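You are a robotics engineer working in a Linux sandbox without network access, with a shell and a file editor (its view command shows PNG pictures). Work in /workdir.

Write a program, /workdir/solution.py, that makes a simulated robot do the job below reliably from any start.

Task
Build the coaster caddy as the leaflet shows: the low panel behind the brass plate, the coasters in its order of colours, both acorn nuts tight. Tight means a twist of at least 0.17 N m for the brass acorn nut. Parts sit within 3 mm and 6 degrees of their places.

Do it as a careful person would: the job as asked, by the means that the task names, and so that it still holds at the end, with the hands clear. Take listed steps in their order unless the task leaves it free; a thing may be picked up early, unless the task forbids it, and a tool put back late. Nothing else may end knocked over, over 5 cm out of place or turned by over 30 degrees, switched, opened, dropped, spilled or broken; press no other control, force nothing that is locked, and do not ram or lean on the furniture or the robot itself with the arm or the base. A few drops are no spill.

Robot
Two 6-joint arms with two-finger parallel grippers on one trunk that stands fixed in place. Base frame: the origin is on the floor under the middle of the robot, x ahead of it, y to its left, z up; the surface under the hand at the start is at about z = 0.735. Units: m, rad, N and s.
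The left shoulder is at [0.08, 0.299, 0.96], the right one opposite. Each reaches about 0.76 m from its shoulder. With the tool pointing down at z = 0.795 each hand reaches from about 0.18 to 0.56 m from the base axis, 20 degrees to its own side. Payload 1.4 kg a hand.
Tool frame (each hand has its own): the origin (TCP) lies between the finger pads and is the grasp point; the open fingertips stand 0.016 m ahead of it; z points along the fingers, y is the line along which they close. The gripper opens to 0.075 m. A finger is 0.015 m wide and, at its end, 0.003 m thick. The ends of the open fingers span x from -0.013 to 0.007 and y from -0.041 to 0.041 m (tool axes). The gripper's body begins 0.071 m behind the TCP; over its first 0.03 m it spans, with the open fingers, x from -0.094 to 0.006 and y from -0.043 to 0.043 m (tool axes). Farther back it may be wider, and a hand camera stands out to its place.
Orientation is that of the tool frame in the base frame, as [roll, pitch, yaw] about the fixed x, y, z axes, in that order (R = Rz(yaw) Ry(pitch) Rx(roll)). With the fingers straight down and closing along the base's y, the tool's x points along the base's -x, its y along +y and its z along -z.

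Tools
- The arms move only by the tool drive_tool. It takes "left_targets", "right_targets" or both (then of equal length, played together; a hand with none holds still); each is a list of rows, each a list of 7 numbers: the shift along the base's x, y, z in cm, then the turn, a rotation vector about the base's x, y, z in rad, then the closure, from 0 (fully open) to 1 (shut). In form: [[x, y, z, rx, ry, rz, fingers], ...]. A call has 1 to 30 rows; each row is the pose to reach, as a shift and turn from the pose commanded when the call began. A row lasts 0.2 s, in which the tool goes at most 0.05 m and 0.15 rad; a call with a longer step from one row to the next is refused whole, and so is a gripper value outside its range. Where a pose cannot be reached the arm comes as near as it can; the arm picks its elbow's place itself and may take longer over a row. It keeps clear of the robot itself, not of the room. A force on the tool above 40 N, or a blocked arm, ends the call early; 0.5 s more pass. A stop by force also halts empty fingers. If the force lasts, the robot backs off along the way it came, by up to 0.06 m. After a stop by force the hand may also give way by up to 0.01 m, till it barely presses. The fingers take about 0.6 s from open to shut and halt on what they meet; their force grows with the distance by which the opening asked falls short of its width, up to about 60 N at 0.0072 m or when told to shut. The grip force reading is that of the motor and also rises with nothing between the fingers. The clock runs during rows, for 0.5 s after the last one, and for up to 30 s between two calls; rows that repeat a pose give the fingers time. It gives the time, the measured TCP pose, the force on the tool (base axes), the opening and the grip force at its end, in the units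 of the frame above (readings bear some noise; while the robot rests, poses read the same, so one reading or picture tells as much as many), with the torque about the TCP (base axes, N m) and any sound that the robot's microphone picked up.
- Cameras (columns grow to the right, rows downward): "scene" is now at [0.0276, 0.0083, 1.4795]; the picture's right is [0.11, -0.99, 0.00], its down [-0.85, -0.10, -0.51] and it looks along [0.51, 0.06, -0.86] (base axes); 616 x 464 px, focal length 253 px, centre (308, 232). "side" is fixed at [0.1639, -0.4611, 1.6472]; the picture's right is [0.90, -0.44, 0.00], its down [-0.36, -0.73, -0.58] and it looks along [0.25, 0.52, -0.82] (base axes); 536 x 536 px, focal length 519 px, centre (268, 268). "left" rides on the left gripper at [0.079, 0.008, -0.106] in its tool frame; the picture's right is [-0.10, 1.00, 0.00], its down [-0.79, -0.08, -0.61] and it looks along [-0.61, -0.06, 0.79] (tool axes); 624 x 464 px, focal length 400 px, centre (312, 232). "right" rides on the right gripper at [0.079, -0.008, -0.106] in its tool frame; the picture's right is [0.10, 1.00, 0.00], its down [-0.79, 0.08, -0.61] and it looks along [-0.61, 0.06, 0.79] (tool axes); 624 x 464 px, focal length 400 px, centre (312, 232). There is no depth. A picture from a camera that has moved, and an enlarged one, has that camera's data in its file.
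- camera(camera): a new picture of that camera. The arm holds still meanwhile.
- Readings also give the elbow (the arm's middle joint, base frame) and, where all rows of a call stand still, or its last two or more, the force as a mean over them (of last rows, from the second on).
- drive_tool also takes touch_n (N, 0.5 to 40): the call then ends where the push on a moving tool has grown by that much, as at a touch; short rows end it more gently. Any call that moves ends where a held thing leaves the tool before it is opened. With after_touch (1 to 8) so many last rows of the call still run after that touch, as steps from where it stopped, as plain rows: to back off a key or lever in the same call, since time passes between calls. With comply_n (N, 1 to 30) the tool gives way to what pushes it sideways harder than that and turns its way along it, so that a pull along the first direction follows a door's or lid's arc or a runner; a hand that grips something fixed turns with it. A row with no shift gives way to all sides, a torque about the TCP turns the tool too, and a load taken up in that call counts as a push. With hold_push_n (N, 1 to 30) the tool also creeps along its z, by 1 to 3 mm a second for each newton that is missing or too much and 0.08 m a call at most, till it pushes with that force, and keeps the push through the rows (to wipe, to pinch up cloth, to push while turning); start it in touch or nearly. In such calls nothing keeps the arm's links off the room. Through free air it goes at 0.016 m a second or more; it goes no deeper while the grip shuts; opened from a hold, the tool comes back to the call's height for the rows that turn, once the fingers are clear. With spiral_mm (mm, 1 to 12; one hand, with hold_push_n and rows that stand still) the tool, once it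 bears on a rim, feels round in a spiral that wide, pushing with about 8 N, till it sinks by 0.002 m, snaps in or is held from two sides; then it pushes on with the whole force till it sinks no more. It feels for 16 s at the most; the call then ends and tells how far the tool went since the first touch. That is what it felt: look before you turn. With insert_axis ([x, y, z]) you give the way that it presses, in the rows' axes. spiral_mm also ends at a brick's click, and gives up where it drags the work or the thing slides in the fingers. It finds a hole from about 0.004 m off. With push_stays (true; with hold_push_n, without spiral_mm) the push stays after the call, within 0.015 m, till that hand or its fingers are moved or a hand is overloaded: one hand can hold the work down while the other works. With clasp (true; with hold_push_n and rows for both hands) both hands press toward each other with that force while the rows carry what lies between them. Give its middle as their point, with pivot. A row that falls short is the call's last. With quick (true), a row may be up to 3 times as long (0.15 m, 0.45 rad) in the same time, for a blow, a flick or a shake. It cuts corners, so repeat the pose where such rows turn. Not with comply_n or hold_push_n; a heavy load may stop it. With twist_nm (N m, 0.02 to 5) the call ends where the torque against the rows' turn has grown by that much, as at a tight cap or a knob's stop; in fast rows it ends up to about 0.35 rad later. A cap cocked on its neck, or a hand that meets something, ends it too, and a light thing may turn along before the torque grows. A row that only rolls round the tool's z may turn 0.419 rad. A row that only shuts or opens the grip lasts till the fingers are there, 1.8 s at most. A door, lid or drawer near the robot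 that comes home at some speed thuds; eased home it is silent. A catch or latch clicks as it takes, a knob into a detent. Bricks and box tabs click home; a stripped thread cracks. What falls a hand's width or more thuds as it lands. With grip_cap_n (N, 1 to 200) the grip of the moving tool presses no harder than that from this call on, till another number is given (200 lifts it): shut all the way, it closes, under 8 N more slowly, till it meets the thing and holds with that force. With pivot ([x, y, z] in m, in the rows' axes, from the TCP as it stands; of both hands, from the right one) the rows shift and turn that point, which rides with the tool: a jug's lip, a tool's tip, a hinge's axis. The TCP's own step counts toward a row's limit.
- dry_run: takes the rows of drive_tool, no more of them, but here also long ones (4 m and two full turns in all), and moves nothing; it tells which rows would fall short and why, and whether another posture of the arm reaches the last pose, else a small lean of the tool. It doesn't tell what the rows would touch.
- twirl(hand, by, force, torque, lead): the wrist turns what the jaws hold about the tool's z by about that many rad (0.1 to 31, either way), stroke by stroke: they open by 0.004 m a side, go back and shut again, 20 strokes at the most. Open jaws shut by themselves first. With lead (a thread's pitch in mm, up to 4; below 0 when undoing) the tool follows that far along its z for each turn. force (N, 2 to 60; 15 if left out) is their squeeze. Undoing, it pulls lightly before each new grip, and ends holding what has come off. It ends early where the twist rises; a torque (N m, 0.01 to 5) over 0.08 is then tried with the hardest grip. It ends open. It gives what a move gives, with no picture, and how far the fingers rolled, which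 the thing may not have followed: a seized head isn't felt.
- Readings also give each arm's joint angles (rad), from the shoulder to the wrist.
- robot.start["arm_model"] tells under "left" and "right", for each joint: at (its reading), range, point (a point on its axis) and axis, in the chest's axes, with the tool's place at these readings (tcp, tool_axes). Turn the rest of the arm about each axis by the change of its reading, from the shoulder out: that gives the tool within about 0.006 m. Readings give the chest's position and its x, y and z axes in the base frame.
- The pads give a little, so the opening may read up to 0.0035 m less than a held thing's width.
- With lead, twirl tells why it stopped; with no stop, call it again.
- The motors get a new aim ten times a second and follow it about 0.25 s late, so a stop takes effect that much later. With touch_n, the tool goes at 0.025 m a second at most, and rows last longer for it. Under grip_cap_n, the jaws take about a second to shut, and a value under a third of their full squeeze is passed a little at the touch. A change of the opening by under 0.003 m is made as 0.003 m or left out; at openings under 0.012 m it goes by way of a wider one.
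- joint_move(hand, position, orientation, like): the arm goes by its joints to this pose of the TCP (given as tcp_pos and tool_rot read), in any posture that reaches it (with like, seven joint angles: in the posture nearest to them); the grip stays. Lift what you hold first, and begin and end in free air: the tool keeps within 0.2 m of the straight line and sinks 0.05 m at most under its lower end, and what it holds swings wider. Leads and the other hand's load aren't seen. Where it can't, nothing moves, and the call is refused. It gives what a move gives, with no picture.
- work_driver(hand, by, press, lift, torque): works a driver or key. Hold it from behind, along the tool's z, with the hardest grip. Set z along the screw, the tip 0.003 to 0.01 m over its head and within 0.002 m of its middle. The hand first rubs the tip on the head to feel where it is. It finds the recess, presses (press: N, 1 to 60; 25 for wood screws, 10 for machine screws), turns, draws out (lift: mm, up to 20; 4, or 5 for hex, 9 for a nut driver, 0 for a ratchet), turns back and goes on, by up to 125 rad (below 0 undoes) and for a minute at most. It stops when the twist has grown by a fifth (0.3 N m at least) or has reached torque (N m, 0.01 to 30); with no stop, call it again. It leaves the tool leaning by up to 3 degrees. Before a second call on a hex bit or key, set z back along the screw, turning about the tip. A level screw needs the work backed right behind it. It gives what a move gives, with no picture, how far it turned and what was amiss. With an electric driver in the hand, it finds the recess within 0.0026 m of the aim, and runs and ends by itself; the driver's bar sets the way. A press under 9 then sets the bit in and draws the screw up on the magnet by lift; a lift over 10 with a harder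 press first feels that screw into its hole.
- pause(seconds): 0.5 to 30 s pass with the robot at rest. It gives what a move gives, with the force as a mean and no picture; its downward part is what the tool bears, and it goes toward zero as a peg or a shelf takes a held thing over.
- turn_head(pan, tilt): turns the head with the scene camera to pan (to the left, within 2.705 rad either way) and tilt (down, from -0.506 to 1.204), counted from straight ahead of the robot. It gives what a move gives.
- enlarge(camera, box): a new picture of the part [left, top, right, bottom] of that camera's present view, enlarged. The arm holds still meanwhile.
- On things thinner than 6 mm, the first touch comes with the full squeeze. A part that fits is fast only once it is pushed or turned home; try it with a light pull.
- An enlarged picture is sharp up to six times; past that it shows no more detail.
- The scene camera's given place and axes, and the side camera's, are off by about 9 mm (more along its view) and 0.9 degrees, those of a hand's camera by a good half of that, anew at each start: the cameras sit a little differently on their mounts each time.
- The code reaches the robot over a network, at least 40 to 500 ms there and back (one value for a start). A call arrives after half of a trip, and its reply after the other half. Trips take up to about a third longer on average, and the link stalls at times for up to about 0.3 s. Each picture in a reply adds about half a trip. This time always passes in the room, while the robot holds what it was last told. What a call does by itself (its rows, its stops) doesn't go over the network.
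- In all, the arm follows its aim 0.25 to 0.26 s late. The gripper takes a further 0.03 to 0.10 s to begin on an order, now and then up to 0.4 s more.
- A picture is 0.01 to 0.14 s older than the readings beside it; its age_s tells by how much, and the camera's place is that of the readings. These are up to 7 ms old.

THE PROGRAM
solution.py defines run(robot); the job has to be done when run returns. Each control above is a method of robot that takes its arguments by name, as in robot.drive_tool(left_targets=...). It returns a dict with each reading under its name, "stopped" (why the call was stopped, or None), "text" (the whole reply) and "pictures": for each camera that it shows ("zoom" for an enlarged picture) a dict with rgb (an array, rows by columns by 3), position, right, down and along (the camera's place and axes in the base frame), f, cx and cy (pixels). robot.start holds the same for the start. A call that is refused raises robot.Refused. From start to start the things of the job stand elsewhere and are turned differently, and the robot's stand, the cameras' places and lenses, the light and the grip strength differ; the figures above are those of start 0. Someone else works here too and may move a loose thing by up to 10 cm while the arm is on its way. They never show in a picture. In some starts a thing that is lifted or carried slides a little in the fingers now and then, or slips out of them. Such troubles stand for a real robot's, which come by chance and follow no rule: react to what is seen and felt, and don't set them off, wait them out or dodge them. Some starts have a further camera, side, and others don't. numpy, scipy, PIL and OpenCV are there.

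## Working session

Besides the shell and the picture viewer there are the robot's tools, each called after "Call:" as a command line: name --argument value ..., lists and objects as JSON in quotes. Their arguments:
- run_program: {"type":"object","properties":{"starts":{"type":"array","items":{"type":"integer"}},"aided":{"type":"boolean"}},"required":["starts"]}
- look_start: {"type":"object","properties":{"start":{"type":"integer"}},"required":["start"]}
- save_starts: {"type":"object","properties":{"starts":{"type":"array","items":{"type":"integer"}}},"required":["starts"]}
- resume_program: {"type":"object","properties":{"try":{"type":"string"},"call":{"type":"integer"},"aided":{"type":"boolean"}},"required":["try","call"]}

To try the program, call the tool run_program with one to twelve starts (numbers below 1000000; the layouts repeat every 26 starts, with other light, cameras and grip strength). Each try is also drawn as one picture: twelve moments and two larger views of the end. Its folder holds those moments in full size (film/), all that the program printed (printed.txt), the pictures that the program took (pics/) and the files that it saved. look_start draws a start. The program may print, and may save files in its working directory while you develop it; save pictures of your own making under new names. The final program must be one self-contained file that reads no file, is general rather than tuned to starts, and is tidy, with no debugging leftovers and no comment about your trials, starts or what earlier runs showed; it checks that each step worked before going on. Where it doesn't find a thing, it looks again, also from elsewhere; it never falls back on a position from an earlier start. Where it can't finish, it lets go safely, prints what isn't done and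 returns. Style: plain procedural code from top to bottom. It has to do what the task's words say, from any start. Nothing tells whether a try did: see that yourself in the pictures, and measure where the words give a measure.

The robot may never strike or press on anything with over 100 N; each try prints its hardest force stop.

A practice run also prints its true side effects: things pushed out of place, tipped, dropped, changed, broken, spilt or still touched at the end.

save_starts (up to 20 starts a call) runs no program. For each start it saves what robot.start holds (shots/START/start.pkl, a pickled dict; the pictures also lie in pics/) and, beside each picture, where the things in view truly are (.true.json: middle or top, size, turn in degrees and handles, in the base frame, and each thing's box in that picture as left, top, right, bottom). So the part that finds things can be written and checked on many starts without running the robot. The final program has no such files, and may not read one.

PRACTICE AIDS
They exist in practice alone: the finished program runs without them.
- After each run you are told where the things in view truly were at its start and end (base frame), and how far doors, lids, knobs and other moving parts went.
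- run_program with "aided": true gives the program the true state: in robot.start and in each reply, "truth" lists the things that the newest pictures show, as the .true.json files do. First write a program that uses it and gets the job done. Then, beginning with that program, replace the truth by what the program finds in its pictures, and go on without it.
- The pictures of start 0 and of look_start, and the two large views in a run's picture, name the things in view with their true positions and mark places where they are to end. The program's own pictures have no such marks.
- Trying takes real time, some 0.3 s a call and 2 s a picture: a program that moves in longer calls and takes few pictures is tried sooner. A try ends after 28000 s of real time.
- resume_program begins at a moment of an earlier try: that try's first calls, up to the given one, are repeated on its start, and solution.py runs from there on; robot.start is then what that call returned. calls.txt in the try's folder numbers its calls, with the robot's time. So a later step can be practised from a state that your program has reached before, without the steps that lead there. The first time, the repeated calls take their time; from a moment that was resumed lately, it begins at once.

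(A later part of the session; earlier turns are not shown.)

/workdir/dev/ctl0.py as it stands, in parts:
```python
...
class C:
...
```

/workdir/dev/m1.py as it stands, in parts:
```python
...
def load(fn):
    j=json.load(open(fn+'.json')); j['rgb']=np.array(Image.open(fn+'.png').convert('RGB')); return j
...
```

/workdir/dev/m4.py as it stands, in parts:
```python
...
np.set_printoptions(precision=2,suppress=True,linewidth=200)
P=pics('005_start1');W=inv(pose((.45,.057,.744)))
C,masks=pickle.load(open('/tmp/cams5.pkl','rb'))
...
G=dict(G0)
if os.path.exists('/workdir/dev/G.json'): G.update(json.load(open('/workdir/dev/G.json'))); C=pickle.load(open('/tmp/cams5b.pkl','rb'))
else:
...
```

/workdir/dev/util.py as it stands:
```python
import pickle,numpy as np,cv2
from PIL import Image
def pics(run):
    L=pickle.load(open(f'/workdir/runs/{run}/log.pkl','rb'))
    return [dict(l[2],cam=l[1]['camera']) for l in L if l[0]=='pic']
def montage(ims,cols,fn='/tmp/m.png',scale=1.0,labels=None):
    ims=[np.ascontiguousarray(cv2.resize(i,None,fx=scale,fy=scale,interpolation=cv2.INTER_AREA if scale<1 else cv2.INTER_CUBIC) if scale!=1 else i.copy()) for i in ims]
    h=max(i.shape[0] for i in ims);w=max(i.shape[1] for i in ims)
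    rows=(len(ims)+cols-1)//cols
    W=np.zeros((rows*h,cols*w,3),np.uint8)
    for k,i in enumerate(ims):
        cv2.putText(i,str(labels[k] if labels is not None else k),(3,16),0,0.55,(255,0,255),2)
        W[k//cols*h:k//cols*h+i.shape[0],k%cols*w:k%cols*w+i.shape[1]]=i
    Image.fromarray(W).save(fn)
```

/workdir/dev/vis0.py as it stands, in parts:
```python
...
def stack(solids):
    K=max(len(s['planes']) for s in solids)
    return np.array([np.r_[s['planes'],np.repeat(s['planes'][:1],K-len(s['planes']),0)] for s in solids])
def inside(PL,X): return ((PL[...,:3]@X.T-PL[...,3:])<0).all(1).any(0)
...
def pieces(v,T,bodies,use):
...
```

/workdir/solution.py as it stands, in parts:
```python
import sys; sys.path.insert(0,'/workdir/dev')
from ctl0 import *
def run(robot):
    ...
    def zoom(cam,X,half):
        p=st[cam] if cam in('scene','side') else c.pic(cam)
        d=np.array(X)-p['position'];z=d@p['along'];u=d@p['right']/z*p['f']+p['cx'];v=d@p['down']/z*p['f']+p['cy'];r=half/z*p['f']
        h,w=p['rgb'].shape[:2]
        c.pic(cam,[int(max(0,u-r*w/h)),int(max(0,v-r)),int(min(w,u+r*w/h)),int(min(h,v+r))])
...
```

View /tmp/m.png

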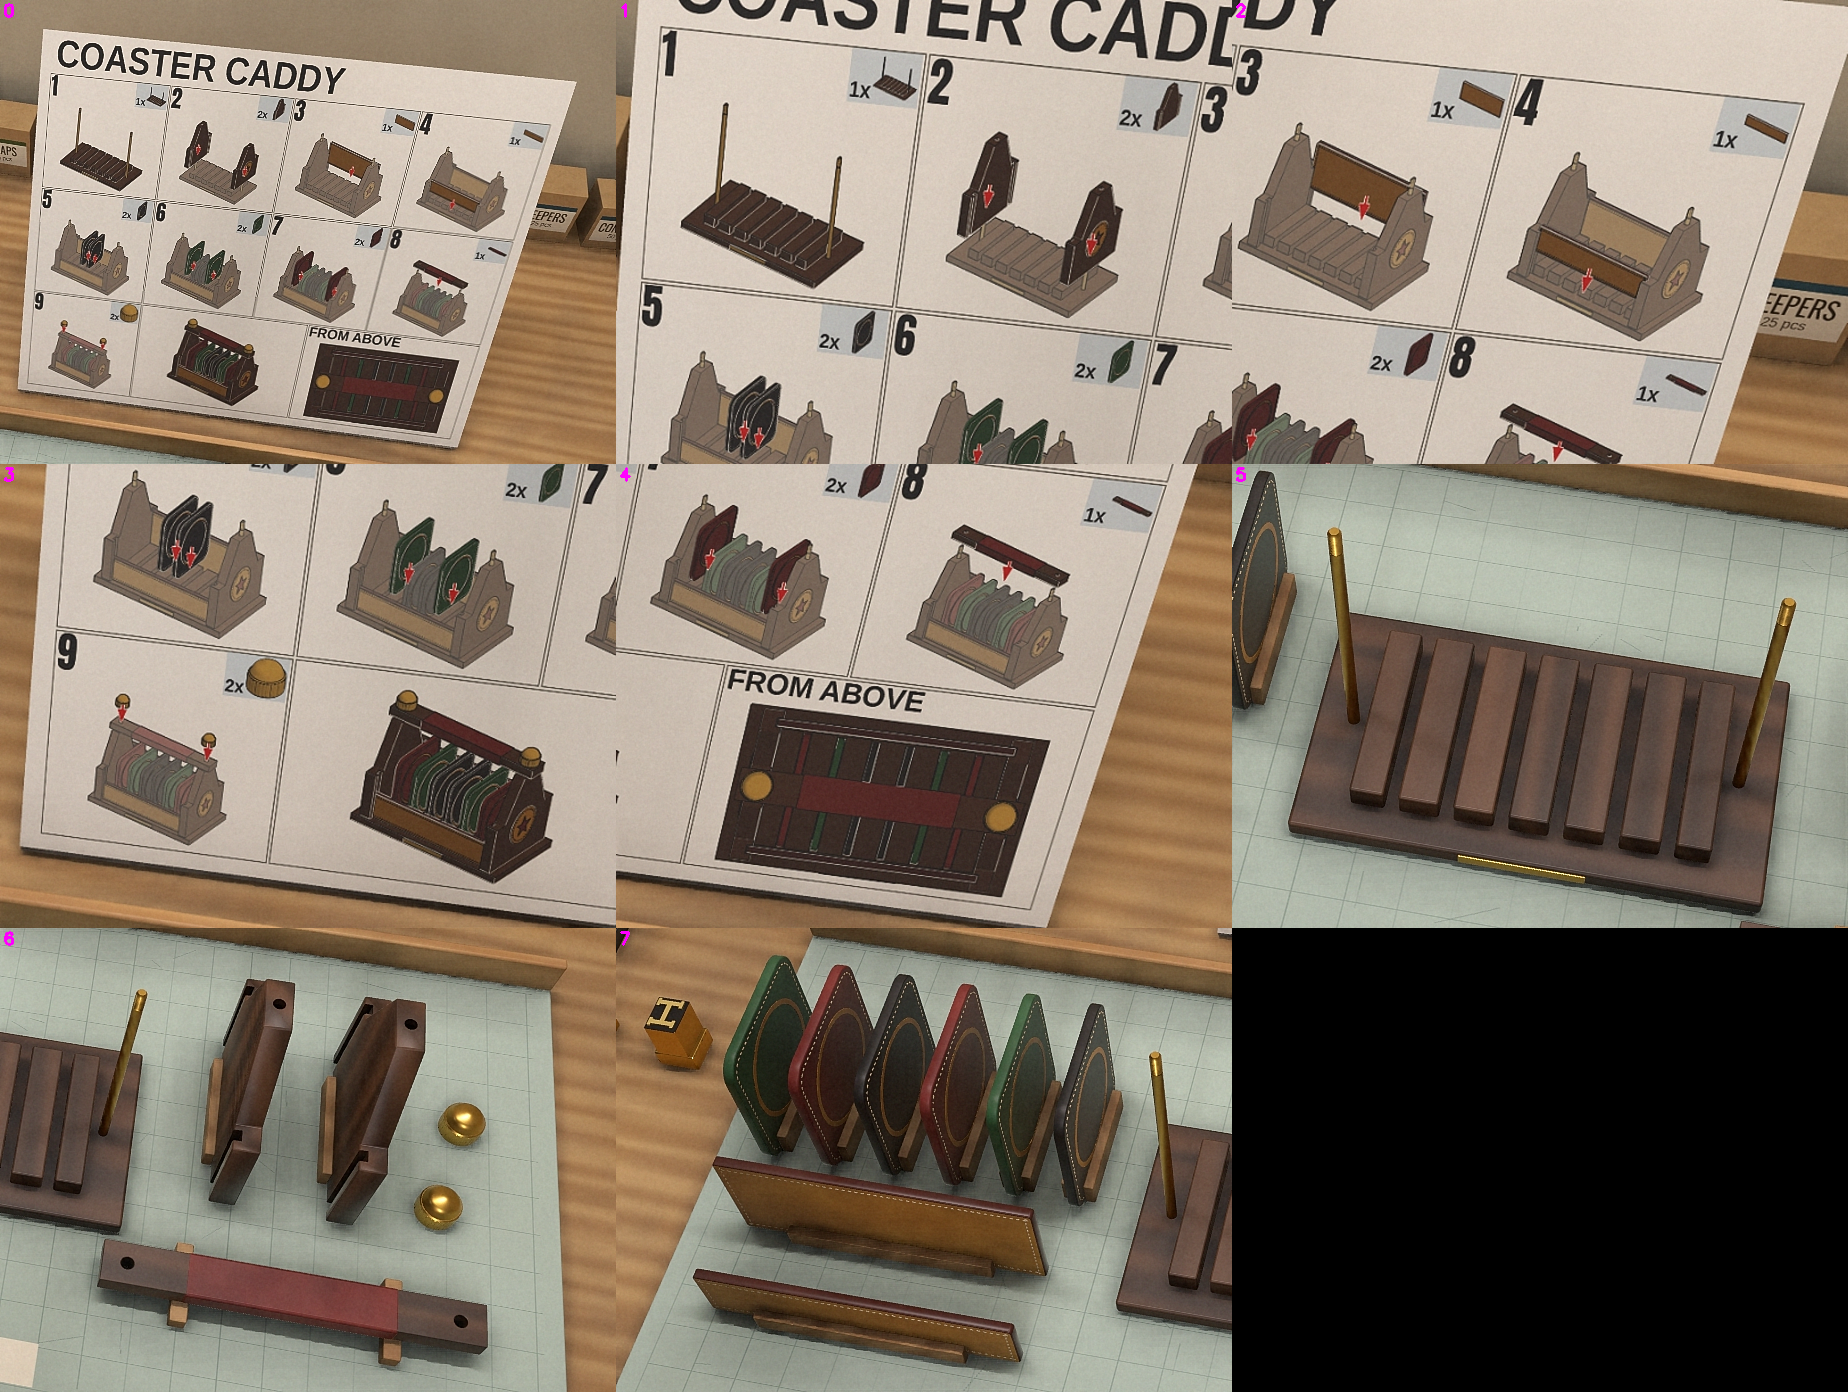

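```bash
mkdir -p /workdir/src && cd /workdir/src && cat > p1_shapes.py <<'EOF'
"""Builds the coaster caddy with both arms.

Lengths are millimetres and poses are 4 x 4 matrices. The working frame is that of the
project board: its origin lies on the middle of the mat, x away from the robot, z up.
Every thing is a model of convex solids whose edges are fitted to the pictures.
"""
import itertools
from types import SimpleNamespace as Record

import cv2
import numpy as np
from scipy.spatial import ConvexHull
from scipy.spatial.transform import Rotation


# ---------------------------------------------------------------- poses

def unit(v):
    return v / np.maximum(np.linalg.norm(v, axis=-1, keepdims=True), 1e-12)


def pose(position=(0, 0, 0), axes=np.eye(3)):
    T = np.eye(4)
    T[:3, :3], T[:3, 3] = axes, position
    return T


def upright(x=0, y=0, z=0, yaw=0):
    """A pose that is turned about the vertical only (degrees)."""
    return pose((x, y, z), Rotation.from_euler("z", yaw, degrees=True).as_matrix())


def tool_pose(position, yaw, pitch):
    """Fingers down, then leaning ahead by pitch, then turned by yaw (degrees)."""
    return pose(position, Rotation.from_euler("ZY", [yaw, 180 - pitch], degrees=True).as_matrix())


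def inverse(T):
    return pose(-T[:3, :3].T @ T[:3, 3], T[:3, :3].T)


def apply(T, points):
    return points @ np.swapaxes(T[..., :3, :3], -1, -2) + (T[:3, 3] if T.ndim == 2 else T[:, None, :3, 3])


def motion(step):
    """The pose, or the poses, given by a shift and a rotation vector."""
    step = np.asarray(step, float)
    T = np.zeros(step.shape[:-1] + (4, 4))
    T[..., :3, :3] = Rotation.from_rotvec(step[..., 3:]).as_matrix()
    T[..., :3, 3], T[..., 3, 3] = step[..., :3], 1
    return T


def between(A, B):
    """Shift and rotation vector from pose A to pose B, in the axes of A."""
    T = inverse(A) @ B
    return np.r_[T[:3, 3], Rotation.from_matrix(T[:3, :3]).as_rotvec()]


def spread(shift, turn):
    """Covariance of a pose from its deviations in mm and degrees."""
    return np.diag(np.r_[np.ones(3) * shift, np.radians(np.ones(3) * turn)] ** 2 + 1e-12)


def place_of(thing):
    return thing.pose if thing.parent is None else place_of(thing.parent) @ thing.pose


def put(thing, T, parent):
    """Sets a thing at T, from now on riding with parent."""
    thing.parent = parent
    thing.pose = T if parent is None else inverse(place_of(parent)) @ T


def rides_with(thing, other):
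    return thing is not None and (thing is other or rides_with(thing.parent, other))


# ---------------------------------------------------------------- models

(MAT, WALNUT, BRASS, PINE, TAN, RED, BLACK, GREEN, WINE, HOLE, PAPER, TABLE, FINGER, ROBOT,
 UNKNOWN, LINE) = range(16)
COLOURS = np.array([
    [165, 185, 172], [98, 68, 60], [165, 130, 45], [170, 130, 90], [150, 100, 42], [135, 50, 55],
    [58, 56, 58], [52, 90, 56], [105, 45, 48], [15, 10, 8], [215, 210, 198], [170, 130, 85],
    [40, 40, 40], [40, 40, 40], [175, 160, 135], [0, 0, 0]], float)

ROD_Y, ROD_TOP, FLOOR, RIB_TOP = 93.4, 157.0, 10.0, 23.5
END_HEIGHT, SHOULDER, GROOVE_X = 125.0, 66.0, 50.6
SLOT_PITCH, HANDLE_HEIGHT, NUT_RADIUS, NUT_WALL = 26.0, 12.0, 12.5, 11.0


def solid(corners, material, rounding=0.5):
    """A convex solid with its face planes and, for each edge, its ends and both face normals."""
    corners = np.array(corners, float)
    hull = ConvexHull(corners)
    planes, face = np.unique(hull.equations.round(6) + 0.0, axis=0, return_inverse=True)
    face = face.ravel()
    edges = [(*corners[np.delete(hull.simplices[i], k)], planes[face[i], :3], planes[face[j], :3])
             for i, around in enumerate(hull.neighbors) for k, j in enumerate(around)
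             if face[i] < face[j]]
    return Record(corners=corners, planes=planes, edges=edges, rounding=rounding,
                  materials=np.full(len(planes), material), low=corners.min(0), high=corners.max(0))


def box(xs, ys, zs, material, rounding=0.5):
    return solid(list(itertools.product(xs, ys, zs)), material, rounding)


def lifted(outline, axis, level):
    return np.insert(np.array(outline, float), axis, level, axis=1)


def prism(outline, axis, levels, material, rounding=0.5):
    return solid(np.concatenate([lifted(outline, axis, h) for h in levels]), material, rounding)


def circle(radius, count, centre=(0, 0)):
    angles = (np.arange(count) + 0.5) * 2 * np.pi / count
    return centre + radius * np.c_[np.cos(angles), np.sin(angles)]


def painted(outline, axis, level, facing, inner, outer):
    """The border of a patch of colour on a face."""
    points, normal = lifted(outline, axis, level), np.eye(3)[axis] * facing
    if np.cross(points[1] - points[0], points[2] - points[1]) @ normal < 0:
        points = points[::-1]
    return [(a, b, normal, inner, outer) for a, b in zip(points, np.roll(points, -1, 0))]


def depth_in(solids, points):
    """How far each point lies outside the nearest solid; below zero inside."""
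    return np.min([(points @ s.planes[:, :3].T + s.planes[:, 3]).max(1) for s in solids], axis=0)


def shape(solids, marks=(), plain=(), length=5.0):
    """A model: its solids, and its edges and marks cut into short pieces. Plain solids give none."""
    lines = [(a, b, n1, n2, s.rounding, -1, -1) for s in solids for a, b, n1, n2 in s.edges]
    lines += [(np.array(a), np.array(b), n, n, 0, inner, outer) for a, b, n, inner, outer in marks]
    rows = []
    for a, b, *rest in lines:
        count = max(1, round(np.linalg.norm(b - a) / length))
        rows += [np.hstack([a + (b - a) * (k + 0.5) / count, (b - a) / (2 * count), *rest])
                 for k in range(count)]
    rows, every = np.reshape(rows, (-1, 15)), [*solids, *plain]
    middle, n1, n2 = rows[:, :3], rows[:, 6:9], rows[:, 9:12]
    cosine = (n1 * n2).sum(1, keepdims=True)
    over = [middle + 0.3 * (a + unit(a * cosine - b)) for a, b in ((n1, n2), (n2, n1))]
    rows = rows[(rows[:, 13] >= 0) | (np.minimum(*[depth_in(every, p) for p in over]) > 0)]
    corners = np.concatenate([s.corners for s in every])
    return Record(solids=every, low=corners.min(0), high=corners.max(0), middle=rows[:, :3],
                  half=rows[:, 3:6], n1=rows[:, 6:9], n2=rows[:, 9:12], rounding=rows[:, 12:13],
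                  paint=rows[:, 13:15].astype(int))


def board_shape():
    """The cutting mat with its grid, back rail, label and the holders of the parts."""
    solids = [box((-175, 175), (-370, 370), (-9, 0), MAT, 0),
              box((168.7, 175), (-370, 370), (0, 23.8), PINE, 0)]
    for s in (-1, 1):
        solids += [box((5.4, 74.6), (y + s * 4.1, y + s * 9.4), (0, 15.5), PINE, 0)
                   for y in 150 + 37 * np.arange(6)]
        solids += [box((-4.8, 64.8), (y + s * 9, y + s * 14.6), (0, 13.5), PINE, 0) for y in (-170, -240)]
        solids += [box((x + s * 4.3, x + s * 9.5), (185.4, 304.6), (0, 11.3), PINE, 0) for x in (-45, -100)]
        solids += [box((-114.8, -65.2), (s * 60 - 214.8, s * 60 - 205.2), (0, 10), PINE, 0)]
    xs, ys, up = -167.49 + 25.39 * np.arange(13), -353.85 + 25.41 * np.arange(29), np.eye(3)[2]
    grid = [((x, ys[0], 0), (x, ys[-1], 0), up, LINE, MAT) for x in xs]
    grid += [((xs[0], y, 0), (160, y, 0), up, LINE, MAT) for y in ys]
    return shape(solids, grid, [box((-165, -131), (-76, 76), (-1, 0.3), PAPER),
                                box((-200, 300), (-450, 450), (-40, -9), TABLE)], length=8)


def base_shape():
    sides = [-84.5, *[(k - 2.5) * SLOT_PITCH + s * 3.7 for k in range(6) for s in (-1, 1)], 84.5]
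    solids = [box((-62, 62), (-112, 112), (0, FLOOR), WALNUT, 2)]
    solids += [box((-45.5, 45.5), sides[k:k + 2], (FLOOR, RIB_TOP), WALNUT, 0.1) for k in range(0, 14, 2)]
    solids += [prism(circle(2.92, 16, (0, y)), 2, (FLOOR, ROD_TOP), BRASS, 0.8) for y in (-ROD_Y, ROD_Y)]
    return shape(solids, plain=[box((-63.5, -62), (-30, 30), (1, FLOOR), BRASS)])


def end_shape():
    """Grooves on the +y face, star on the -y face."""
    top = [(-43.5, SHOULDER), (43.5, SHOULDER), (16.2, END_HEIGHT), (-16.2, END_HEIGHT)]
    solids = [prism(top, 1, (-8, 8), WALNUT, 2), box((-47.3, 47.3), (-8, 8), (0, SHOULDER), WALNUT, 1.4)]
    for s in (-1, 1):
        solids += [box((s * 47.3, s * 53.9), (-8, 3.4), (0, SHOULDER), WALNUT, 1.4),
                   box((s * 53.9, s * 60), (-8, 8), (0, SHOULDER), WALNUT, 1.4)]
    return shape(solids, painted(circle(3.68, 10), 2, END_HEIGHT, 1, HOLE, WALNUT)
                 + painted(circle(26.45, 30, (0, 48)), 1, -8.4, -1, TAN, WALNUT))


def panel_shape(height):
    sheet = box((-3, 3), (-89.5, 89.5), (0, height), TAN, 1.2)
    sheet.materials[np.abs(sheet.planes[:, 0]) < 0.5] = WINE
    return shape([sheet])


def coaster_shape(colour):
    outline = [(32 * sx + 13 * np.cos(a), 45 + 32 * sz + 13 * np.sin(a))
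               for k, (sx, sz) in enumerate([(1, 1), (-1, 1), (-1, -1), (1, -1)])
               for a in (k + np.linspace(0, 1, 5)) * np.pi / 2]
    rings = [line for s in (-1, 1) for radius, inner, outer in ((34.4, TAN, colour), (30.8, colour, TAN))
             for line in painted(circle(radius, 36, (0, 45)), 1, 3 * s, s, inner, outer)]
    return shape([prism(outline, 1, (-3, 3), colour, 0.9)], rings)


def handle_shape():
    solids = [box((-13, 13), ys, (0, HANDLE_HEIGHT), material, 0.5)
              for ys, material in (((-108, -58.7), WALNUT), ((-58.7, 58.7), RED), ((58.7, 108), WALNUT))]
    return shape(solids, [line for y in (-ROD_Y, ROD_Y)
                          for line in painted(circle(4.17, 10, (0, y)), 2, HANDLE_HEIGHT, 1, HOLE, WALNUT)])


def nut_shape():
    profile = [(NUT_RADIUS, 0), (NUT_RADIUS, NUT_WALL), (10.8, 15), (7.6, 18), (3, 19.8)]
    return shape([solid(np.concatenate([lifted(circle(r, 20), 2, z) for r, z in profile]), BRASS, 0.3)])


# Sections of a finger in the tool frame: z, x of its near and far edge, y of its outer and inner face.
FINGER_SECTIONS = np.array([
    [15.0, 5.42, -5.13, 2.91, 0.09], [7.2, 5.47, -13.38, 4.31, 0.19], [-5.8, 5.46, -23.88, 6.6, 0.39],
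    [-12.8, 5.81, -30.49, 7.72, 0.94], [-19.8, 5.96, -36.56, 10.52, 1.29], [-27.8, 5.98, -44.1, 13.87, 1.86],
    [-37.8, 5.97, -55, 18.09, 1], [-47.8, 5.86, -75, 22.4, 1], [-71, 6, -88, 30, 1]])


def finger_shape(side):
    cuts = [[(near, side * outer, z), (near, side * inner, z), (far, side * inner, z)]
            for z, near, far, outer, inner in FINGER_SECTIONS]
    slabs = [solid(a + b, FINGER, 0) for a, b in zip(cuts, cuts[1:])]
    return shape(slabs[:6], plain=slabs[6:], length=2.5)


def gripper_shape():
    return shape([], plain=[box((-94, 6), (-43, 43), (-101, -71), ROBOT),
                            prism(circle(32, 8, (-44, 0)), 2, (-200, -101), ROBOT),
                            box((-15, 60), (-15, 15), (-135, -115), ROBOT)])


def new_thing(name, model, T=np.eye(4), parent=None):
    return Record(name=name, shape=model, pose=T, parent=parent)


def kit():
    """The board and its parts, each in its holder. The nuts lie loose and are searched for."""
    end, nut = end_shape(), nut_shape()
    coasters = {colour: coaster_shape(code) for colour, code in
                (("black", BLACK), ("green", GREEN), ("burgundy", WINE))}
    things = [new_thing("board", board_shape()), new_thing("base", base_shape()),
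              new_thing("right end", end, upright(30, -240)), new_thing("left end", end, upright(30, -170)),
              new_thing("tall panel", panel_shape(64), upright(-45, 245)),
              new_thing("low panel", panel_shape(36), upright(-100, 245)),
              new_thing("handle", handle_shape(), upright(-90, -210, 10)),
              new_thing("right nut", nut, upright(50, -310)), new_thing("left nut", nut, upright(-15, -310))]
    for k, colour in enumerate(["black", "green", "burgundy", "black", "burgundy", "green"]):
        name = f"{'first' if k < 3 else 'second'} {colour} coaster"
        things.append(new_thing(name, coasters[colour], upright(40, 150 + 37 * k)))
    return {thing.name: thing for thing in things}
EOF
cat > p2_vision.py <<'EOF'


# ---------------------------------------------------------------- vision

def new_view(picture, eye):
    """A picture, taken from the place of the frame eye."""
    rgb = np.asarray(picture["rgb"], np.float32)
    return Record(image=cv2.GaussianBlur(rgb, (0, 0), 0.6), f=picture["f"], eye=eye,
                  centre=np.array([picture["cx"], picture["cy"]]) - 0.5, size=np.array(rgb.shape[1::-1]))


def to_pixels(view, points):
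    """Pixels of points that are given in the camera's own frame."""
    return points[..., :2] / np.maximum(points[..., 2:], 1.0) * view.f + view.centre


def project(view, points):
    return to_pixels(view, apply(inverse(place_of(view.eye)), points))


def cast(view, pixels, things):
    """What each pixel should show: point, distance, material, colour and the thing's index."""
    camera = place_of(view.eye)
    rays = unit(np.c_[(pixels - view.centre) / view.f, np.ones(len(pixels))]) @ camera[:3, :3].T
    distance, material = np.full(len(rays), 5000.0), np.full(len(rays), UNKNOWN)
    light, owner = np.ones(len(rays)), np.full(len(rays), -1)
    for index, thing in enumerate(things):
        T = place_of(thing)
        origin, ways = apply(inverse(T), camera[:3, 3]), rays @ T[:3, :3]
        for s in thing.shape.solids:
            middle = (s.low + s.high) / 2 - origin
            near = np.flatnonzero(middle @ middle - (ways @ middle) ** 2 < np.sum((s.high - s.low) ** 2) / 4)
            slope = s.planes[:, :3] @ ways[near].T + 1e-12
            meet = -(s.planes[:, :3] @ origin + s.planes[:, 3])[:, None] / slope
            entries = np.where(slope < 0, meet, -np.inf)
            entry, leave = entries.max(0), np.where(slope > 0, meet, np.inf).min(0)
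            hit = (entry > 0) & (entry < leave) & (entry < distance[near])
            face, near = entries[:, hit].argmax(0), near[hit]
            distance[near], material[near], owner[near] = entry[hit], s.materials[face], index
            light[near] = 0.5 + 0.5 * np.clip(s.planes[face, :3] @ T[2, :3], 0, 1)
    return Record(point=camera[:3, 3] + rays * distance[:, None], distance=distance, material=material,
                  light=light, colour=COLOURS[material] * light[:, None], owner=owner)


def facing_edges(thing, origin):
    """The edge pieces of a thing that face a camera, shifted as far as their rounding makes them seem."""
    model, T = thing.shape, place_of(thing)
    sight = unit(apply(inverse(T), origin) - model.middle)
    a, b = (model.n1 * sight).sum(1), (model.n2 * sight).sum(1)
    cosine, mark = (model.n1 * model.n2).sum(1), model.paint[:, 0] >= 0
    rim, ridge = (a > 0) != (b > 0), unit(model.n1 + model.n2)
    outward = unit(np.cross(model.half, sight))
    outward *= np.sign((outward * np.where(mark[:, None], np.cross(model.half, model.n1), ridge))
                       .sum(1, keepdims=True))
    core = model.middle - model.rounding * (model.n1 + model.n2) / (1.001 + cosine[:, None])
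    points = core + model.rounding * np.where(rim[:, None], outward, ridge)
    keep = np.where(mark, a > 0.2, rim | (cosine < 0.8) & (a > 0))
    R = T[:3, :3].T
    return apply(T, points[keep]), model.half[keep] @ R, outward[keep] @ R, model.paint[keep]


def subset(record, chosen):
    return Record(**{key: value[chosen] for key, value in vars(record).items()})


def expected_edges(view, things, used):
    """The edge pieces of the used things that the view should show with some contrast."""
    camera = place_of(view.eye)
    found = [facing_edges(thing, camera[:3, 3]) for thing in used]
    e = Record(**{key: np.concatenate(parts)
                  for key, parts in zip(("point", "half", "outward", "paint"), zip(*found))})
    numbers = {id(thing): index for index, thing in enumerate(things)}
    e.owner = np.repeat([numbers[id(thing)] for thing in used], [len(f[0]) for f in found])
    e.pixel = project(view, e.point)
    e.along = project(view, e.point + e.half) - e.pixel
    e.length = np.linalg.norm(e.along, axis=1)
    e = subset(e, (e.pixel > 6).all(1) & (e.pixel < view.size - 7).all(1) & (e.length > 0.7)
               & ((e.point - camera[:3, 3]) @ camera[:3, 2] > 30))
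    e.across = unit(e.along[:, ::-1] * [1, -1])
    e.across *= np.sign(((project(view, e.point + e.outward) - e.pixel) * e.across).sum(1, keepdims=True))
    e.distance, e.line = np.linalg.norm(e.point - camera[:3, 3], axis=1), e.paint[:, 0] == LINE
    aside = np.where(e.line, 4.0, 2.0)[:, None] * e.across
    both = cast(view, np.r_[e.pixel - aside, e.pixel + aside], things)
    inner, outer = subset(both, slice(len(aside))), subset(both, slice(len(aside), None))
    mark, slack = e.paint[:, :1] >= 0, 4 + 8 * e.distance / view.f
    first = np.where(mark, COLOURS[e.paint[:, 0]] * inner.light[:, None], inner.colour)
    second = np.where(mark, COLOURS[e.paint[:, 1]] * outer.light[:, None], outer.colour)
    e.step = unit(second - first)
    e.contrast = np.linalg.norm(second - first, axis=1) / (np.linalg.norm(first + second, axis=1) / 2 + 30)
    seen = (inner.owner == e.owner) & (np.abs(inner.distance - e.distance) < 3 * slack)
    seen &= (np.minimum(inner.distance, outer.distance) > e.distance - slack - 4) & (outer.material != ROBOT)
    seen &= ~mark[:, 0] | (outer.owner == e.owner)
    seen &= np.where(e.line, (inner.material == MAT) & (outer.material == MAT), e.contrast > 0.2)
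    return subset(e, seen)


def find_edges(view, e, reach):
    """Offset in pixels from each expected piece to the edge in the picture, and how clear that is."""
    span = int(np.ceil(reach.max()))
    across, along = np.arange(-span - 3, span + 4), np.linspace(-0.85, 0.85, 5)
    grid = (e.pixel[:, None, None] + across[:, None, None] * e.across[:, None, None]
            + along[:, None] * e.along[:, None, None]).astype(np.float32)
    strip = cv2.remap(view.image, grid.reshape(len(grid), -1, 2), None, cv2.INTER_LINEAR,
                      borderMode=cv2.BORDER_REPLICATE).reshape(len(grid), -1, len(along), 3).mean(2)
    step = ((strip[:, 3:-1] - strip[:, 1:-3]) * e.step[:, None]).sum(2)
    level = np.linalg.norm(strip[:, 3:-1] + strip[:, 1:-3], axis=2) / 2 + 30
    grey = strip.mean(2)
    dip, slant = (grey[:, 4:] + grey[:, :-4]) / 2 - grey[:, 2:-2], np.abs(grey[:, 4:] - grey[:, :-4])
    thin = (dip - slant / 2) / (grey[:, 2:-2] + 20) / 0.025 * (dip < grey[:, 2:-2] / 4)
    signal = np.where(e.line[:, None], dip, step)
    clear = np.where(e.line[:, None], thin, step / level / (0.45 * e.contrast[:, None].clip(0.3, 0.9)))
    before, here, after, offsets = signal[:, :-2], signal[:, 1:-1], signal[:, 2:], across[3:-3]
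    peak = (here >= before) & (here > after) & (np.abs(offsets) <= reach[:, None] + 0.5)
    clear = peak * clear[:, 1:-1].clip(0, 1) * (0.6 + 0.4 * here / np.maximum(here.max(1, keepdims=True), 1e-6))
    best = np.arange(len(grid)), (clear * np.exp(-0.5 * (offsets / (0.6 * reach[:, None])) ** 2)).argmax(1)
    fine = 0.5 * (before - after)[best] / np.minimum((before - 2 * here + after)[best], -1e-6)
    return offsets[best[1]] + fine.clip(-0.5, 0.5), np.where(clear[best] > 0.3, clear[best], 0)


def edge_slopes(view, e, things, frames):
    """How many pixels each edge piece moves for small motions of the frames."""
    camera = place_of(view.eye)
    local = apply(inverse(camera), e.point)
    slope = (np.c_[e.across, -(e.across * local[:, :2]).sum(1) / local[:, 2]]
             * view.f / local[:, 2:]) @ camera[:3, :3].T
    blocks = []
    for frame in frames:
        T = place_of(frame)
        sign = np.array([rides_with(t, frame) for t in things], float)[e.owner] - rides_with(view.eye, frame)
        blocks += [sign[:, None] * part @ T[:3, :3] for part in (slope, np.cross(e.point - T[:3, 3], slope))]
    return np.hstack(blocks)


def fit(views, things, used, free, rounds=6, first_reach=14):
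    """Moves the free frames, given as (frame, covariance), until the models match the pictures.

    Returns each frame's new covariance and, for each used thing, how many of its edge pieces
    should show and the share of them that was found.
    """
    frames, starts = [f for f, _ in free], [f.pose for f, _ in free]
    prior = np.zeros((6 * len(free),) * 2)
    for k, (_, covariance) in enumerate(free):
        prior[6 * k:6 * k + 6, 6 * k:6 * k + 6] = covariance
    stiffness, covariance, limits = np.linalg.inv(prior), prior, np.geomspace(first_reach, 2, rounds - 1)
    for limit in [*limits, 2]:
        rows = [np.zeros((0, 5 + len(prior)))]
        for view in views:
            e = expected_edges(view, things, used)
            if len(e.point):
                J = edge_slopes(view, e, things, frames)
                reach = np.clip(3 * np.sqrt(((J @ prior) * J).sum(1)), 2, limit)
                offset, clear = find_edges(view, e, reach)
                noise = np.maximum(np.hypot(0.35, 0.15 * view.f / e.distance), reach / 4)
                rows.append(np.c_[offset, clear * ~(e.line & (reach > 5)), noise, e.owner, e.line, J])
        rows = np.concatenate(rows)
        (offset, clear, noise, owner, line), J = rows[:, :5].T, rows[:, 5:]
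        moved = np.concatenate([between(start, frame.pose) for start, frame in zip(starts, frames)])
        step = np.zeros(len(prior))
        for _ in range(6):
            weight = clear / (noise ** 2 + (offset - J @ step) ** 2)
            covariance = np.linalg.inv(J.T @ (J * weight[:, None]) + stiffness)
            step = covariance @ (J.T @ (weight * offset) - stiffness @ moved)
        for k, frame in enumerate(frames):
            frame.pose = frame.pose @ motion(step[6 * k:6 * k + 6])
    good = (clear > 0) & (np.abs(offset - J @ step) < 2 * noise)
    own = {t.name: (owner == k) & (line == 0) for k, t in enumerate(things)}
    return Record(covariance={f.name: covariance[6 * k:6 * k + 6, 6 * k:6 * k + 6] for k, f in enumerate(frames)},
                  count={name: int(m.sum()) for name, m in own.items()},
                  share={name: good[m].sum() / max(m.sum(), 1) for name, m in own.items()},
                  overall=good[line == 0].sum() / max((line == 0).sum(), 20))


def tones(colours):
    """Brightness and two hues; a change of light or colour cast only adds a constant to them."""
    r, g, b = np.moveaxis(np.log(colours + 12.0), -1, 0)
    return np.stack([g, 2 * (r - g), 2 * (b - g)], -1).astype(np.float32)


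def pixel_grid(low, high, count):
    gap = np.sqrt(np.prod(high - low) / count)
    return np.mgrid[low[0] + gap / 2:high[0]:gap, low[1] + gap / 2:high[1]:gap].reshape(2, -1).T


def tone_image(view, blur, hiding):
    """The picture's tones, and as a fourth layer where none of the hiding things is in the way."""
    columns, lines = view.size // 8
    pixels = (np.mgrid[:lines, :columns].reshape(2, -1).T[:, ::-1] + 0.5) * 8 - 0.5
    free = (cast(view, pixels, hiding).owner < 0).reshape(lines, columns).astype(np.float32)
    free = cv2.resize(cv2.erode(free, np.ones((3, 3))), tuple(view.size))
    return np.dstack([cv2.GaussianBlur(tones(view.image), (0, 0), blur), free])


def likeness(view, layers, points, expected):
    """For each set of points in the camera's frame, how well the picture follows the expected tones."""
    seen = cv2.remap(layers, to_pixels(view, points).astype(np.float32), None, cv2.INTER_LINEAR)
    weight = seen[..., 3:] > 0.99
    total = weight.sum(1, keepdims=True) + 1e-3
    a, b = [(x - (x * weight).sum(1, keepdims=True) / total) * weight for x in (seen[..., :3], expected)]
    match = (a * b).sum((1, 2)) / np.sqrt((a * a).sum((1, 2)) * (b * b).sum((1, 2)) + 1e-3)
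    return match * np.minimum(1, total[:, 0, 0] / (0.2 * len(expected)))


def rough_fit(view, things, hiding, frame, covariance, seed=0):
    """Random search for the pose of a frame that carries the camera, by the colours of the picture."""
    random, start = np.random.default_rng(seed), frame.pose
    mean, scatter, stiffness = np.zeros(6), 1.5 * covariance, np.linalg.inv(covariance)
    to_eye = inverse(place_of(view.eye)) @ place_of(frame)
    for blur, count in ((9, 1500), (8, 500), (6, 400), (5, 300), (4, 300), (3, 300), (2, 200), (2, 200)):
        hits = cast(view, pixel_grid(-0.08 * view.size, 1.08 * view.size, 2000), things)
        known = (hits.owner >= 0) | (len(hiding) == 0)
        points, expected = hits.point[known].astype(np.float32), tones(hits.colour[known])
        steps = random.multivariate_normal(mean, scatter, count)
        outer = place_of(frame) @ inverse(frame.pose) @ start
        cameras = (to_eye @ np.linalg.inv(outer @ motion(steps))).astype(np.float32)
        scores = likeness(view, tone_image(view, blur, hiding), apply(cameras, points), expected)
        best = steps[np.argsort(0.002 * ((steps @ stiffness) * steps).sum(1) - scores)[:25]]
        scatter = 0.15 * scatter + (best - mean).T @ (best - mean) / len(best) * 0.5 + np.cov(best.T) * 0.5
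        mean = best[:12].mean(0)
        frame.pose = start @ motion(mean)
    return scores.max()
EOF
cat > /workdir/dev/build.py <<'EOF'
import sys,glob
parts=sorted(glob.glob('/workdir/src/p[0-9]*.py'))
text=''.join(open(p).read() for p in parts)
open('/workdir/dev/sol.py','w').write(text)
if len(sys.argv)>1:
    if sys.argv[1]=='final': open('/workdir/solution.py','w').write(text)
    else: open('/workdir/solution.py','w').write(text+'\n\n'+open('/workdir/dev/hooks.py').read()+'\n'+open(sys.argv[1]).read())
print(len(text.split('\n')),'lines')
EOF
cat > /workdir/dev/show.py <<'EOF'
import numpy as np,cv2,sol
def overlay(view,things,used=None,z=1,gamma=.7,lines=False):
    used=used or [t for t in things if len(t.shape.middle)]
    e=sol.expected_edges(view,things,used)
    im=cv2.resize((255*(view.image/255.)**gamma).astype(np.uint8),None,fx=z,fy=z,interpolation=cv2.INTER_CUBIC)
    if not len(e.point): return im
    off,w=sol.find_edges(view,e,np.full(len(e.point),3.))
    f=lambda p:tuple(int(x) for x in ((p+.5)*z-.5)*16)
    for i in range(len(off)):
        if e.line[i] and not lines: continue
        col=(255,0,0) if w[i]==0 else ((0,255,0) if abs(off[i])<.8 else (255,255,0))
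        cv2.line(im,f(e.pixel[i]-e.along[i]*.6),f(e.pixel[i]+e.along[i]*.6),col,1,cv2.LINE_AA,4)
    return im
EOF
cd /workdir/dev && python3 build.py && cat > t1.py <<'EOF'
import sys,time;sys.path.insert(0,'/workdir/dev')
from util import *
from sol import *
from show import overlay
np.set_printoptions(precision=2,suppress=True,linewidth=200)
t=time.time();K=kit();print('kit',time.time()-t,{k:len(v.shape.middle) for k,v in K.items()})
P=pics('005_start1');C=pickle.load(open('/tmp/cams5b.pkl','rb'))
W=pose((450,57,744))
def read(p): return pose(np.array(p['position'])*1000,Rotation.from_matrix(np.array([p['right'],p['down'],p['along']]).T).as_matrix())
NOM={'right':pose([79.3,-7.7,-106.0],Rotation.from_matrix(np.array([[0.0974, 0.9953, 0], [-0.7869, 0.0768, -0.6123], [-0.6094, 0.0598, 0.7906]]).T).as_matrix())}
NOM['left']=np.diag([1,-1,1,1.])@NOM['right']@np.diag([-1,1,1,1.])
FS={s:finger_shape(s) for s in(-1,1)};GS=gripper_shape()
K['left nut'].pose=upright(-11,-296)
ims=[];mounts={}
for k,p in enumerate(P):
    h=p['cam']
    if h=='scene' or h=='side':continue
    hand=new_thing('hand',GS,inverse(W)@read(p)@inverse(NOM[h]));eye=new_thing('eye',None,NOM[h],hand)
    fing=[new_thing('f%d'%s,FS[s],pose((0,s*37.5,0)),hand) for s in(-1,1)]
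    v=new_view(p,eye);t0=time.time()
    s0=rough_fit(v,fing+[hand],[],eye,spread(6,.01));m0=between(NOM[h],eye.pose)
    r=fit([v],fing+[hand],fing,[(eye,spread(4,.3))]);t1=time.time()
    m=eye.pose[:3,3]-NOM[h][:3,3]
    T=list(K.values());hand.pose=hand.pose@motion(np.random.default_rng(k).normal(size=6)*np.repeat([8,.02],3))
    s1=rough_fit(v,T,fing+[hand],hand,spread(18,3.5));t2=time.time()
    true=C[k].copy();true[:3,3]*=1000
    d0=between(true,place_of(eye))*np.repeat([1,57.3],3)
    r2=fit([v],T+fing+[hand],T,[(hand,spread(8,2))],rounds=8)
    d=between(true,place_of(eye))*np.repeat([1,57.3],3)
    print(k,h,'%.2f'%s0,m,'%.2f | %.2f'%(r.overall,s1),d0,d,'%.2f'%r2.overall,'t %.1f %.1f %.1f'%(t1-t0,t2-t1,time.time()-t2))
    if k in(1,5,9,14,19,25): ims.append(overlay(v,T+fing+[hand]))
montage(ims,3)
EOF
python3 t1.py
```

```text
479 lines
kit 0.16688060760498047 {'board': 3354, 'base': 1623, 'right end': 292, 'left end': 292, 'tall panel': 200, 'low panel': 176, 'handle': 220, 'right nut': 200, 'left nut': 200, 'first black coaster': 300, 'first green coaster': 300, 'first burgundy coaster': 300, 'second black coaster': 300, 'second burgundy coaster': 300, 'second green coaster': 300}
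1 right 0.59 [-7.31  3.32 10.77] 0.88 | 0.88 [ 2.16 -7.31 -1.7  -1.49 -0.32 -0.47] [-0.05 -0.12  0.07 -0.02  0.01  0.  ] 0.93 t 3.7 1.7 0.3
2 right 0.56 [-0.18 -0.2   0.24] 0.45 | 0.87 [-3.23  2.93 -0.1   0.45  0.42  0.11] [-0.05 -0.07  0.   -0.01  0.01 -0.  ] 0.88 t 2.7 1.9 0.3
3 right 0.54 [-7.33  3.17 10.75] 0.90 | 0.83 [ 1.11 -0.71 -1.36 -0.21 -0.22  0.01] [-0.02 -0.03  0.05 -0.01  0.    0.01] 0.84 t 2.1 1.2 0.2
4 right 0.56 [-7.29  3.43 10.79] 0.76 | 0.86 [ 0.34 -2.06 -0.21 -0.51 -0.03 -0.07] [-0.04  0.    0.05 -0.    0.01 -0.  ] 0.82 t 2.8 1.3 0.3
5 right 0.53 [-7.33  3.16 10.77] 0.87 | 0.83 [-0.03  1.95 -2.76  0.28  0.01  0.01] [ 0.07  0.16  0.09  0.04 -0.01 -0.  ] 0.84 t 3.5 2.6 0.3
6 right 0.53 [-7.3   3.19 10.83] 0.79 | 0.81 [-2.16  1.29 -3.99  0.19  0.3  -0.02] [-0.04  0.09 -0.01  0.02  0.    0.  ] 0.85 t 1.9 1.0 0.4
7 right 0.63 [-7.53  3.14 10.39] 0.76 | 0.87 [-3.72  2.96 -3.04  0.42  0.33  0.42] [ 0.05 -0.06 -0.05 -0.01 -0.01 -0.  ] 0.93 t 4.3 1.0 0.4
8 right 0.57 [-7.33  3.36 10.66] 0.71 | 0.88 [ 1.64 -0.48 -1.65 -0.4  -0.33 -0.2 ] [ 0.08 -0.21  0.05 -0.04 -0.01 -0.01] 0.88 t 3.2 1.1 0.3
9 right 0.49 [-7.31  3.31 10.75] 0.89 | 0.89 [-0.81  3.24 -1.99  0.69  0.13  0.13] [-0.02 -0.    0.06  0.01  0.    0.  ] 0.89 t 2.9 1.1 0.3
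10 right 0.52 [-7.42  3.06 10.66] 0.85 | 0.90 [-3.    0.86  0.16  0.13  0.42  0.17] [-0.2   0.01  0.03  0.01  0.02  0.03] 0.84 t 3.3 1.0 0.3
11 right 0.52 [-7.26  3.43 10.7 ] 0.77 | 0.89 [-3.06 -0.08  1.66 -0.04  0.56 -0.02] [-0.11  0.   -0.01  0.    0.01  0.02] 0.84 t 3.6 1.2 0.3
12 right 0.57 [-7.37  3.03 10.69] 0.79 | 0.88 [ 3.01 -1.2  -1.64 -0.34 -0.43  0.  ] [-0.08 -0.08  0.02 -0.01  0.01  0.  ] 0.92 t 3.7 1.8 0.3
13 right 0.52 [-7.39  3.26 10.67] 0.88 | 0.86 [-7.95  4.94 -3.77  0.81  1.51 -0.14] [ 0.03  0.03 -0.    0.   -0.   -0.  ] 0.92 t 3.5 1.0 0.2
14 left 0.58 [-2.61  1.79 -5.3 ] 0.82 | 0.84 [ 0.01  0.24 -0.77 -0.07 -0.    0.19] [ 0.06 -0.01  0.1  -0.   -0.01 -0.  ] 0.81 t 3.3 1.0 0.3
15 left 0.45 [-2.67  2.09 -5.34] 0.75 | 0.85 [ 2.04 -1.08 -0.38 -0.28 -0.34  0.16] [-0.08 -0.05  0.01 -0.01  0.01 -0.  ] 0.84 t 2.9 1.1 0.3
16 left 0.57 [-2.73  2.15 -5.31] 0.79 | 0.86 [ 0.09 -3.84 -1.48 -0.79 -0.08  0.34] [ 0.05  0.05 -0.02  0.   -0.01  0.  ] 0.89 t 3.0 1.1 0.3
17 left 0.53 [-2.85  2.21 -5.49] 0.76 | 0.70 [ 4.03  0.51 -0.5  -0.05 -0.77  0.04] [ 0.01  0.11  0.09  0.02 -0.   -0.02] 0.72 t 2.6 1.2 0.3
18 left 0.54 [  4.83  -0.33 -18.37] 0.53 | 0.83 [ 1.7   3.1  -1.43  0.46 -0.09  0.15] [-0.02  0.02 -0.09 -0.    0.01  0.01] 0.75 t 3.1 1.2 0.3
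19 left 0.49 [-2.65  1.89 -5.11] 0.88 | 0.86 [-4.67  1.86 -2.15  0.38  0.68  0.38] [-0.06 -0.   -0.07 -0.    0.01  0.01] 0.85 t 2.8 1.0 0.4
20 left 0.44 [-2.74  1.98 -5.18] 0.89 | 0.83 [ 1.64  2.54 -0.39  0.35 -0.12 -0.17] [ 0.48 -0.02  0.05 -0.   -0.06 -0.03] 0.89 t 3.0 1.0 0.3
21 left 0.49 [-2.61  1.98 -5.19] 0.90 | 0.78 [ 1.49 -4.61 -2.4  -1.06 -0.32  0.1 ] [ 0.17  0.24  0.09  0.04 -0.02 -0.02] 0.83 t 3.4 1.0 0.3
22 left 0.49 [-2.59  1.92 -5.19] 0.83 | 0.84 [-1.63  6.08 -0.75  1.04  0.21 -0.25] [ 0.06  0.1  -0.03  0.01 -0.01 -0.01] 0.86 t 3.2 0.8 0.3
23 left 0.58 [-2.69  1.82 -5.26] 0.87 | 0.86 [-8.69  4.11 -2.86  0.4   1.08  0.6 ] [-0.07  0.05  0.03  0.    0.01  0.  ] 0.84 t 3.1 0.9 0.4
24 left 0.58 [-2.59  1.9  -5.38] 0.85 | 0.88 [-2.94 -0.27 -2.51 -0.14  0.45 -0.05] [ 0.1   0.3   0.11  0.07 -0.03 -0.01] 0.82 t 3.1 1.1 0.3
25 left 0.52 [-2.72  2.24 -5.36] 0.82 | 0.88 [-1.4  -0.92  0.74 -0.21  0.12  0.07] [-0.07  0.08  0.04  0.02  0.01  0.  ] 0.88 t 3.3 1.1 0.3
26 left 0.53 [-2.59  2.17 -5.21] 0.76 | 0.89 [ 2.36 -0.31  0.06 -0.08 -0.33 -0.2 ] [ 0.08  0.04 -0.05  0.01 -0.01 -0.  ] 0.87 t 2.8 1.0 0.3
```

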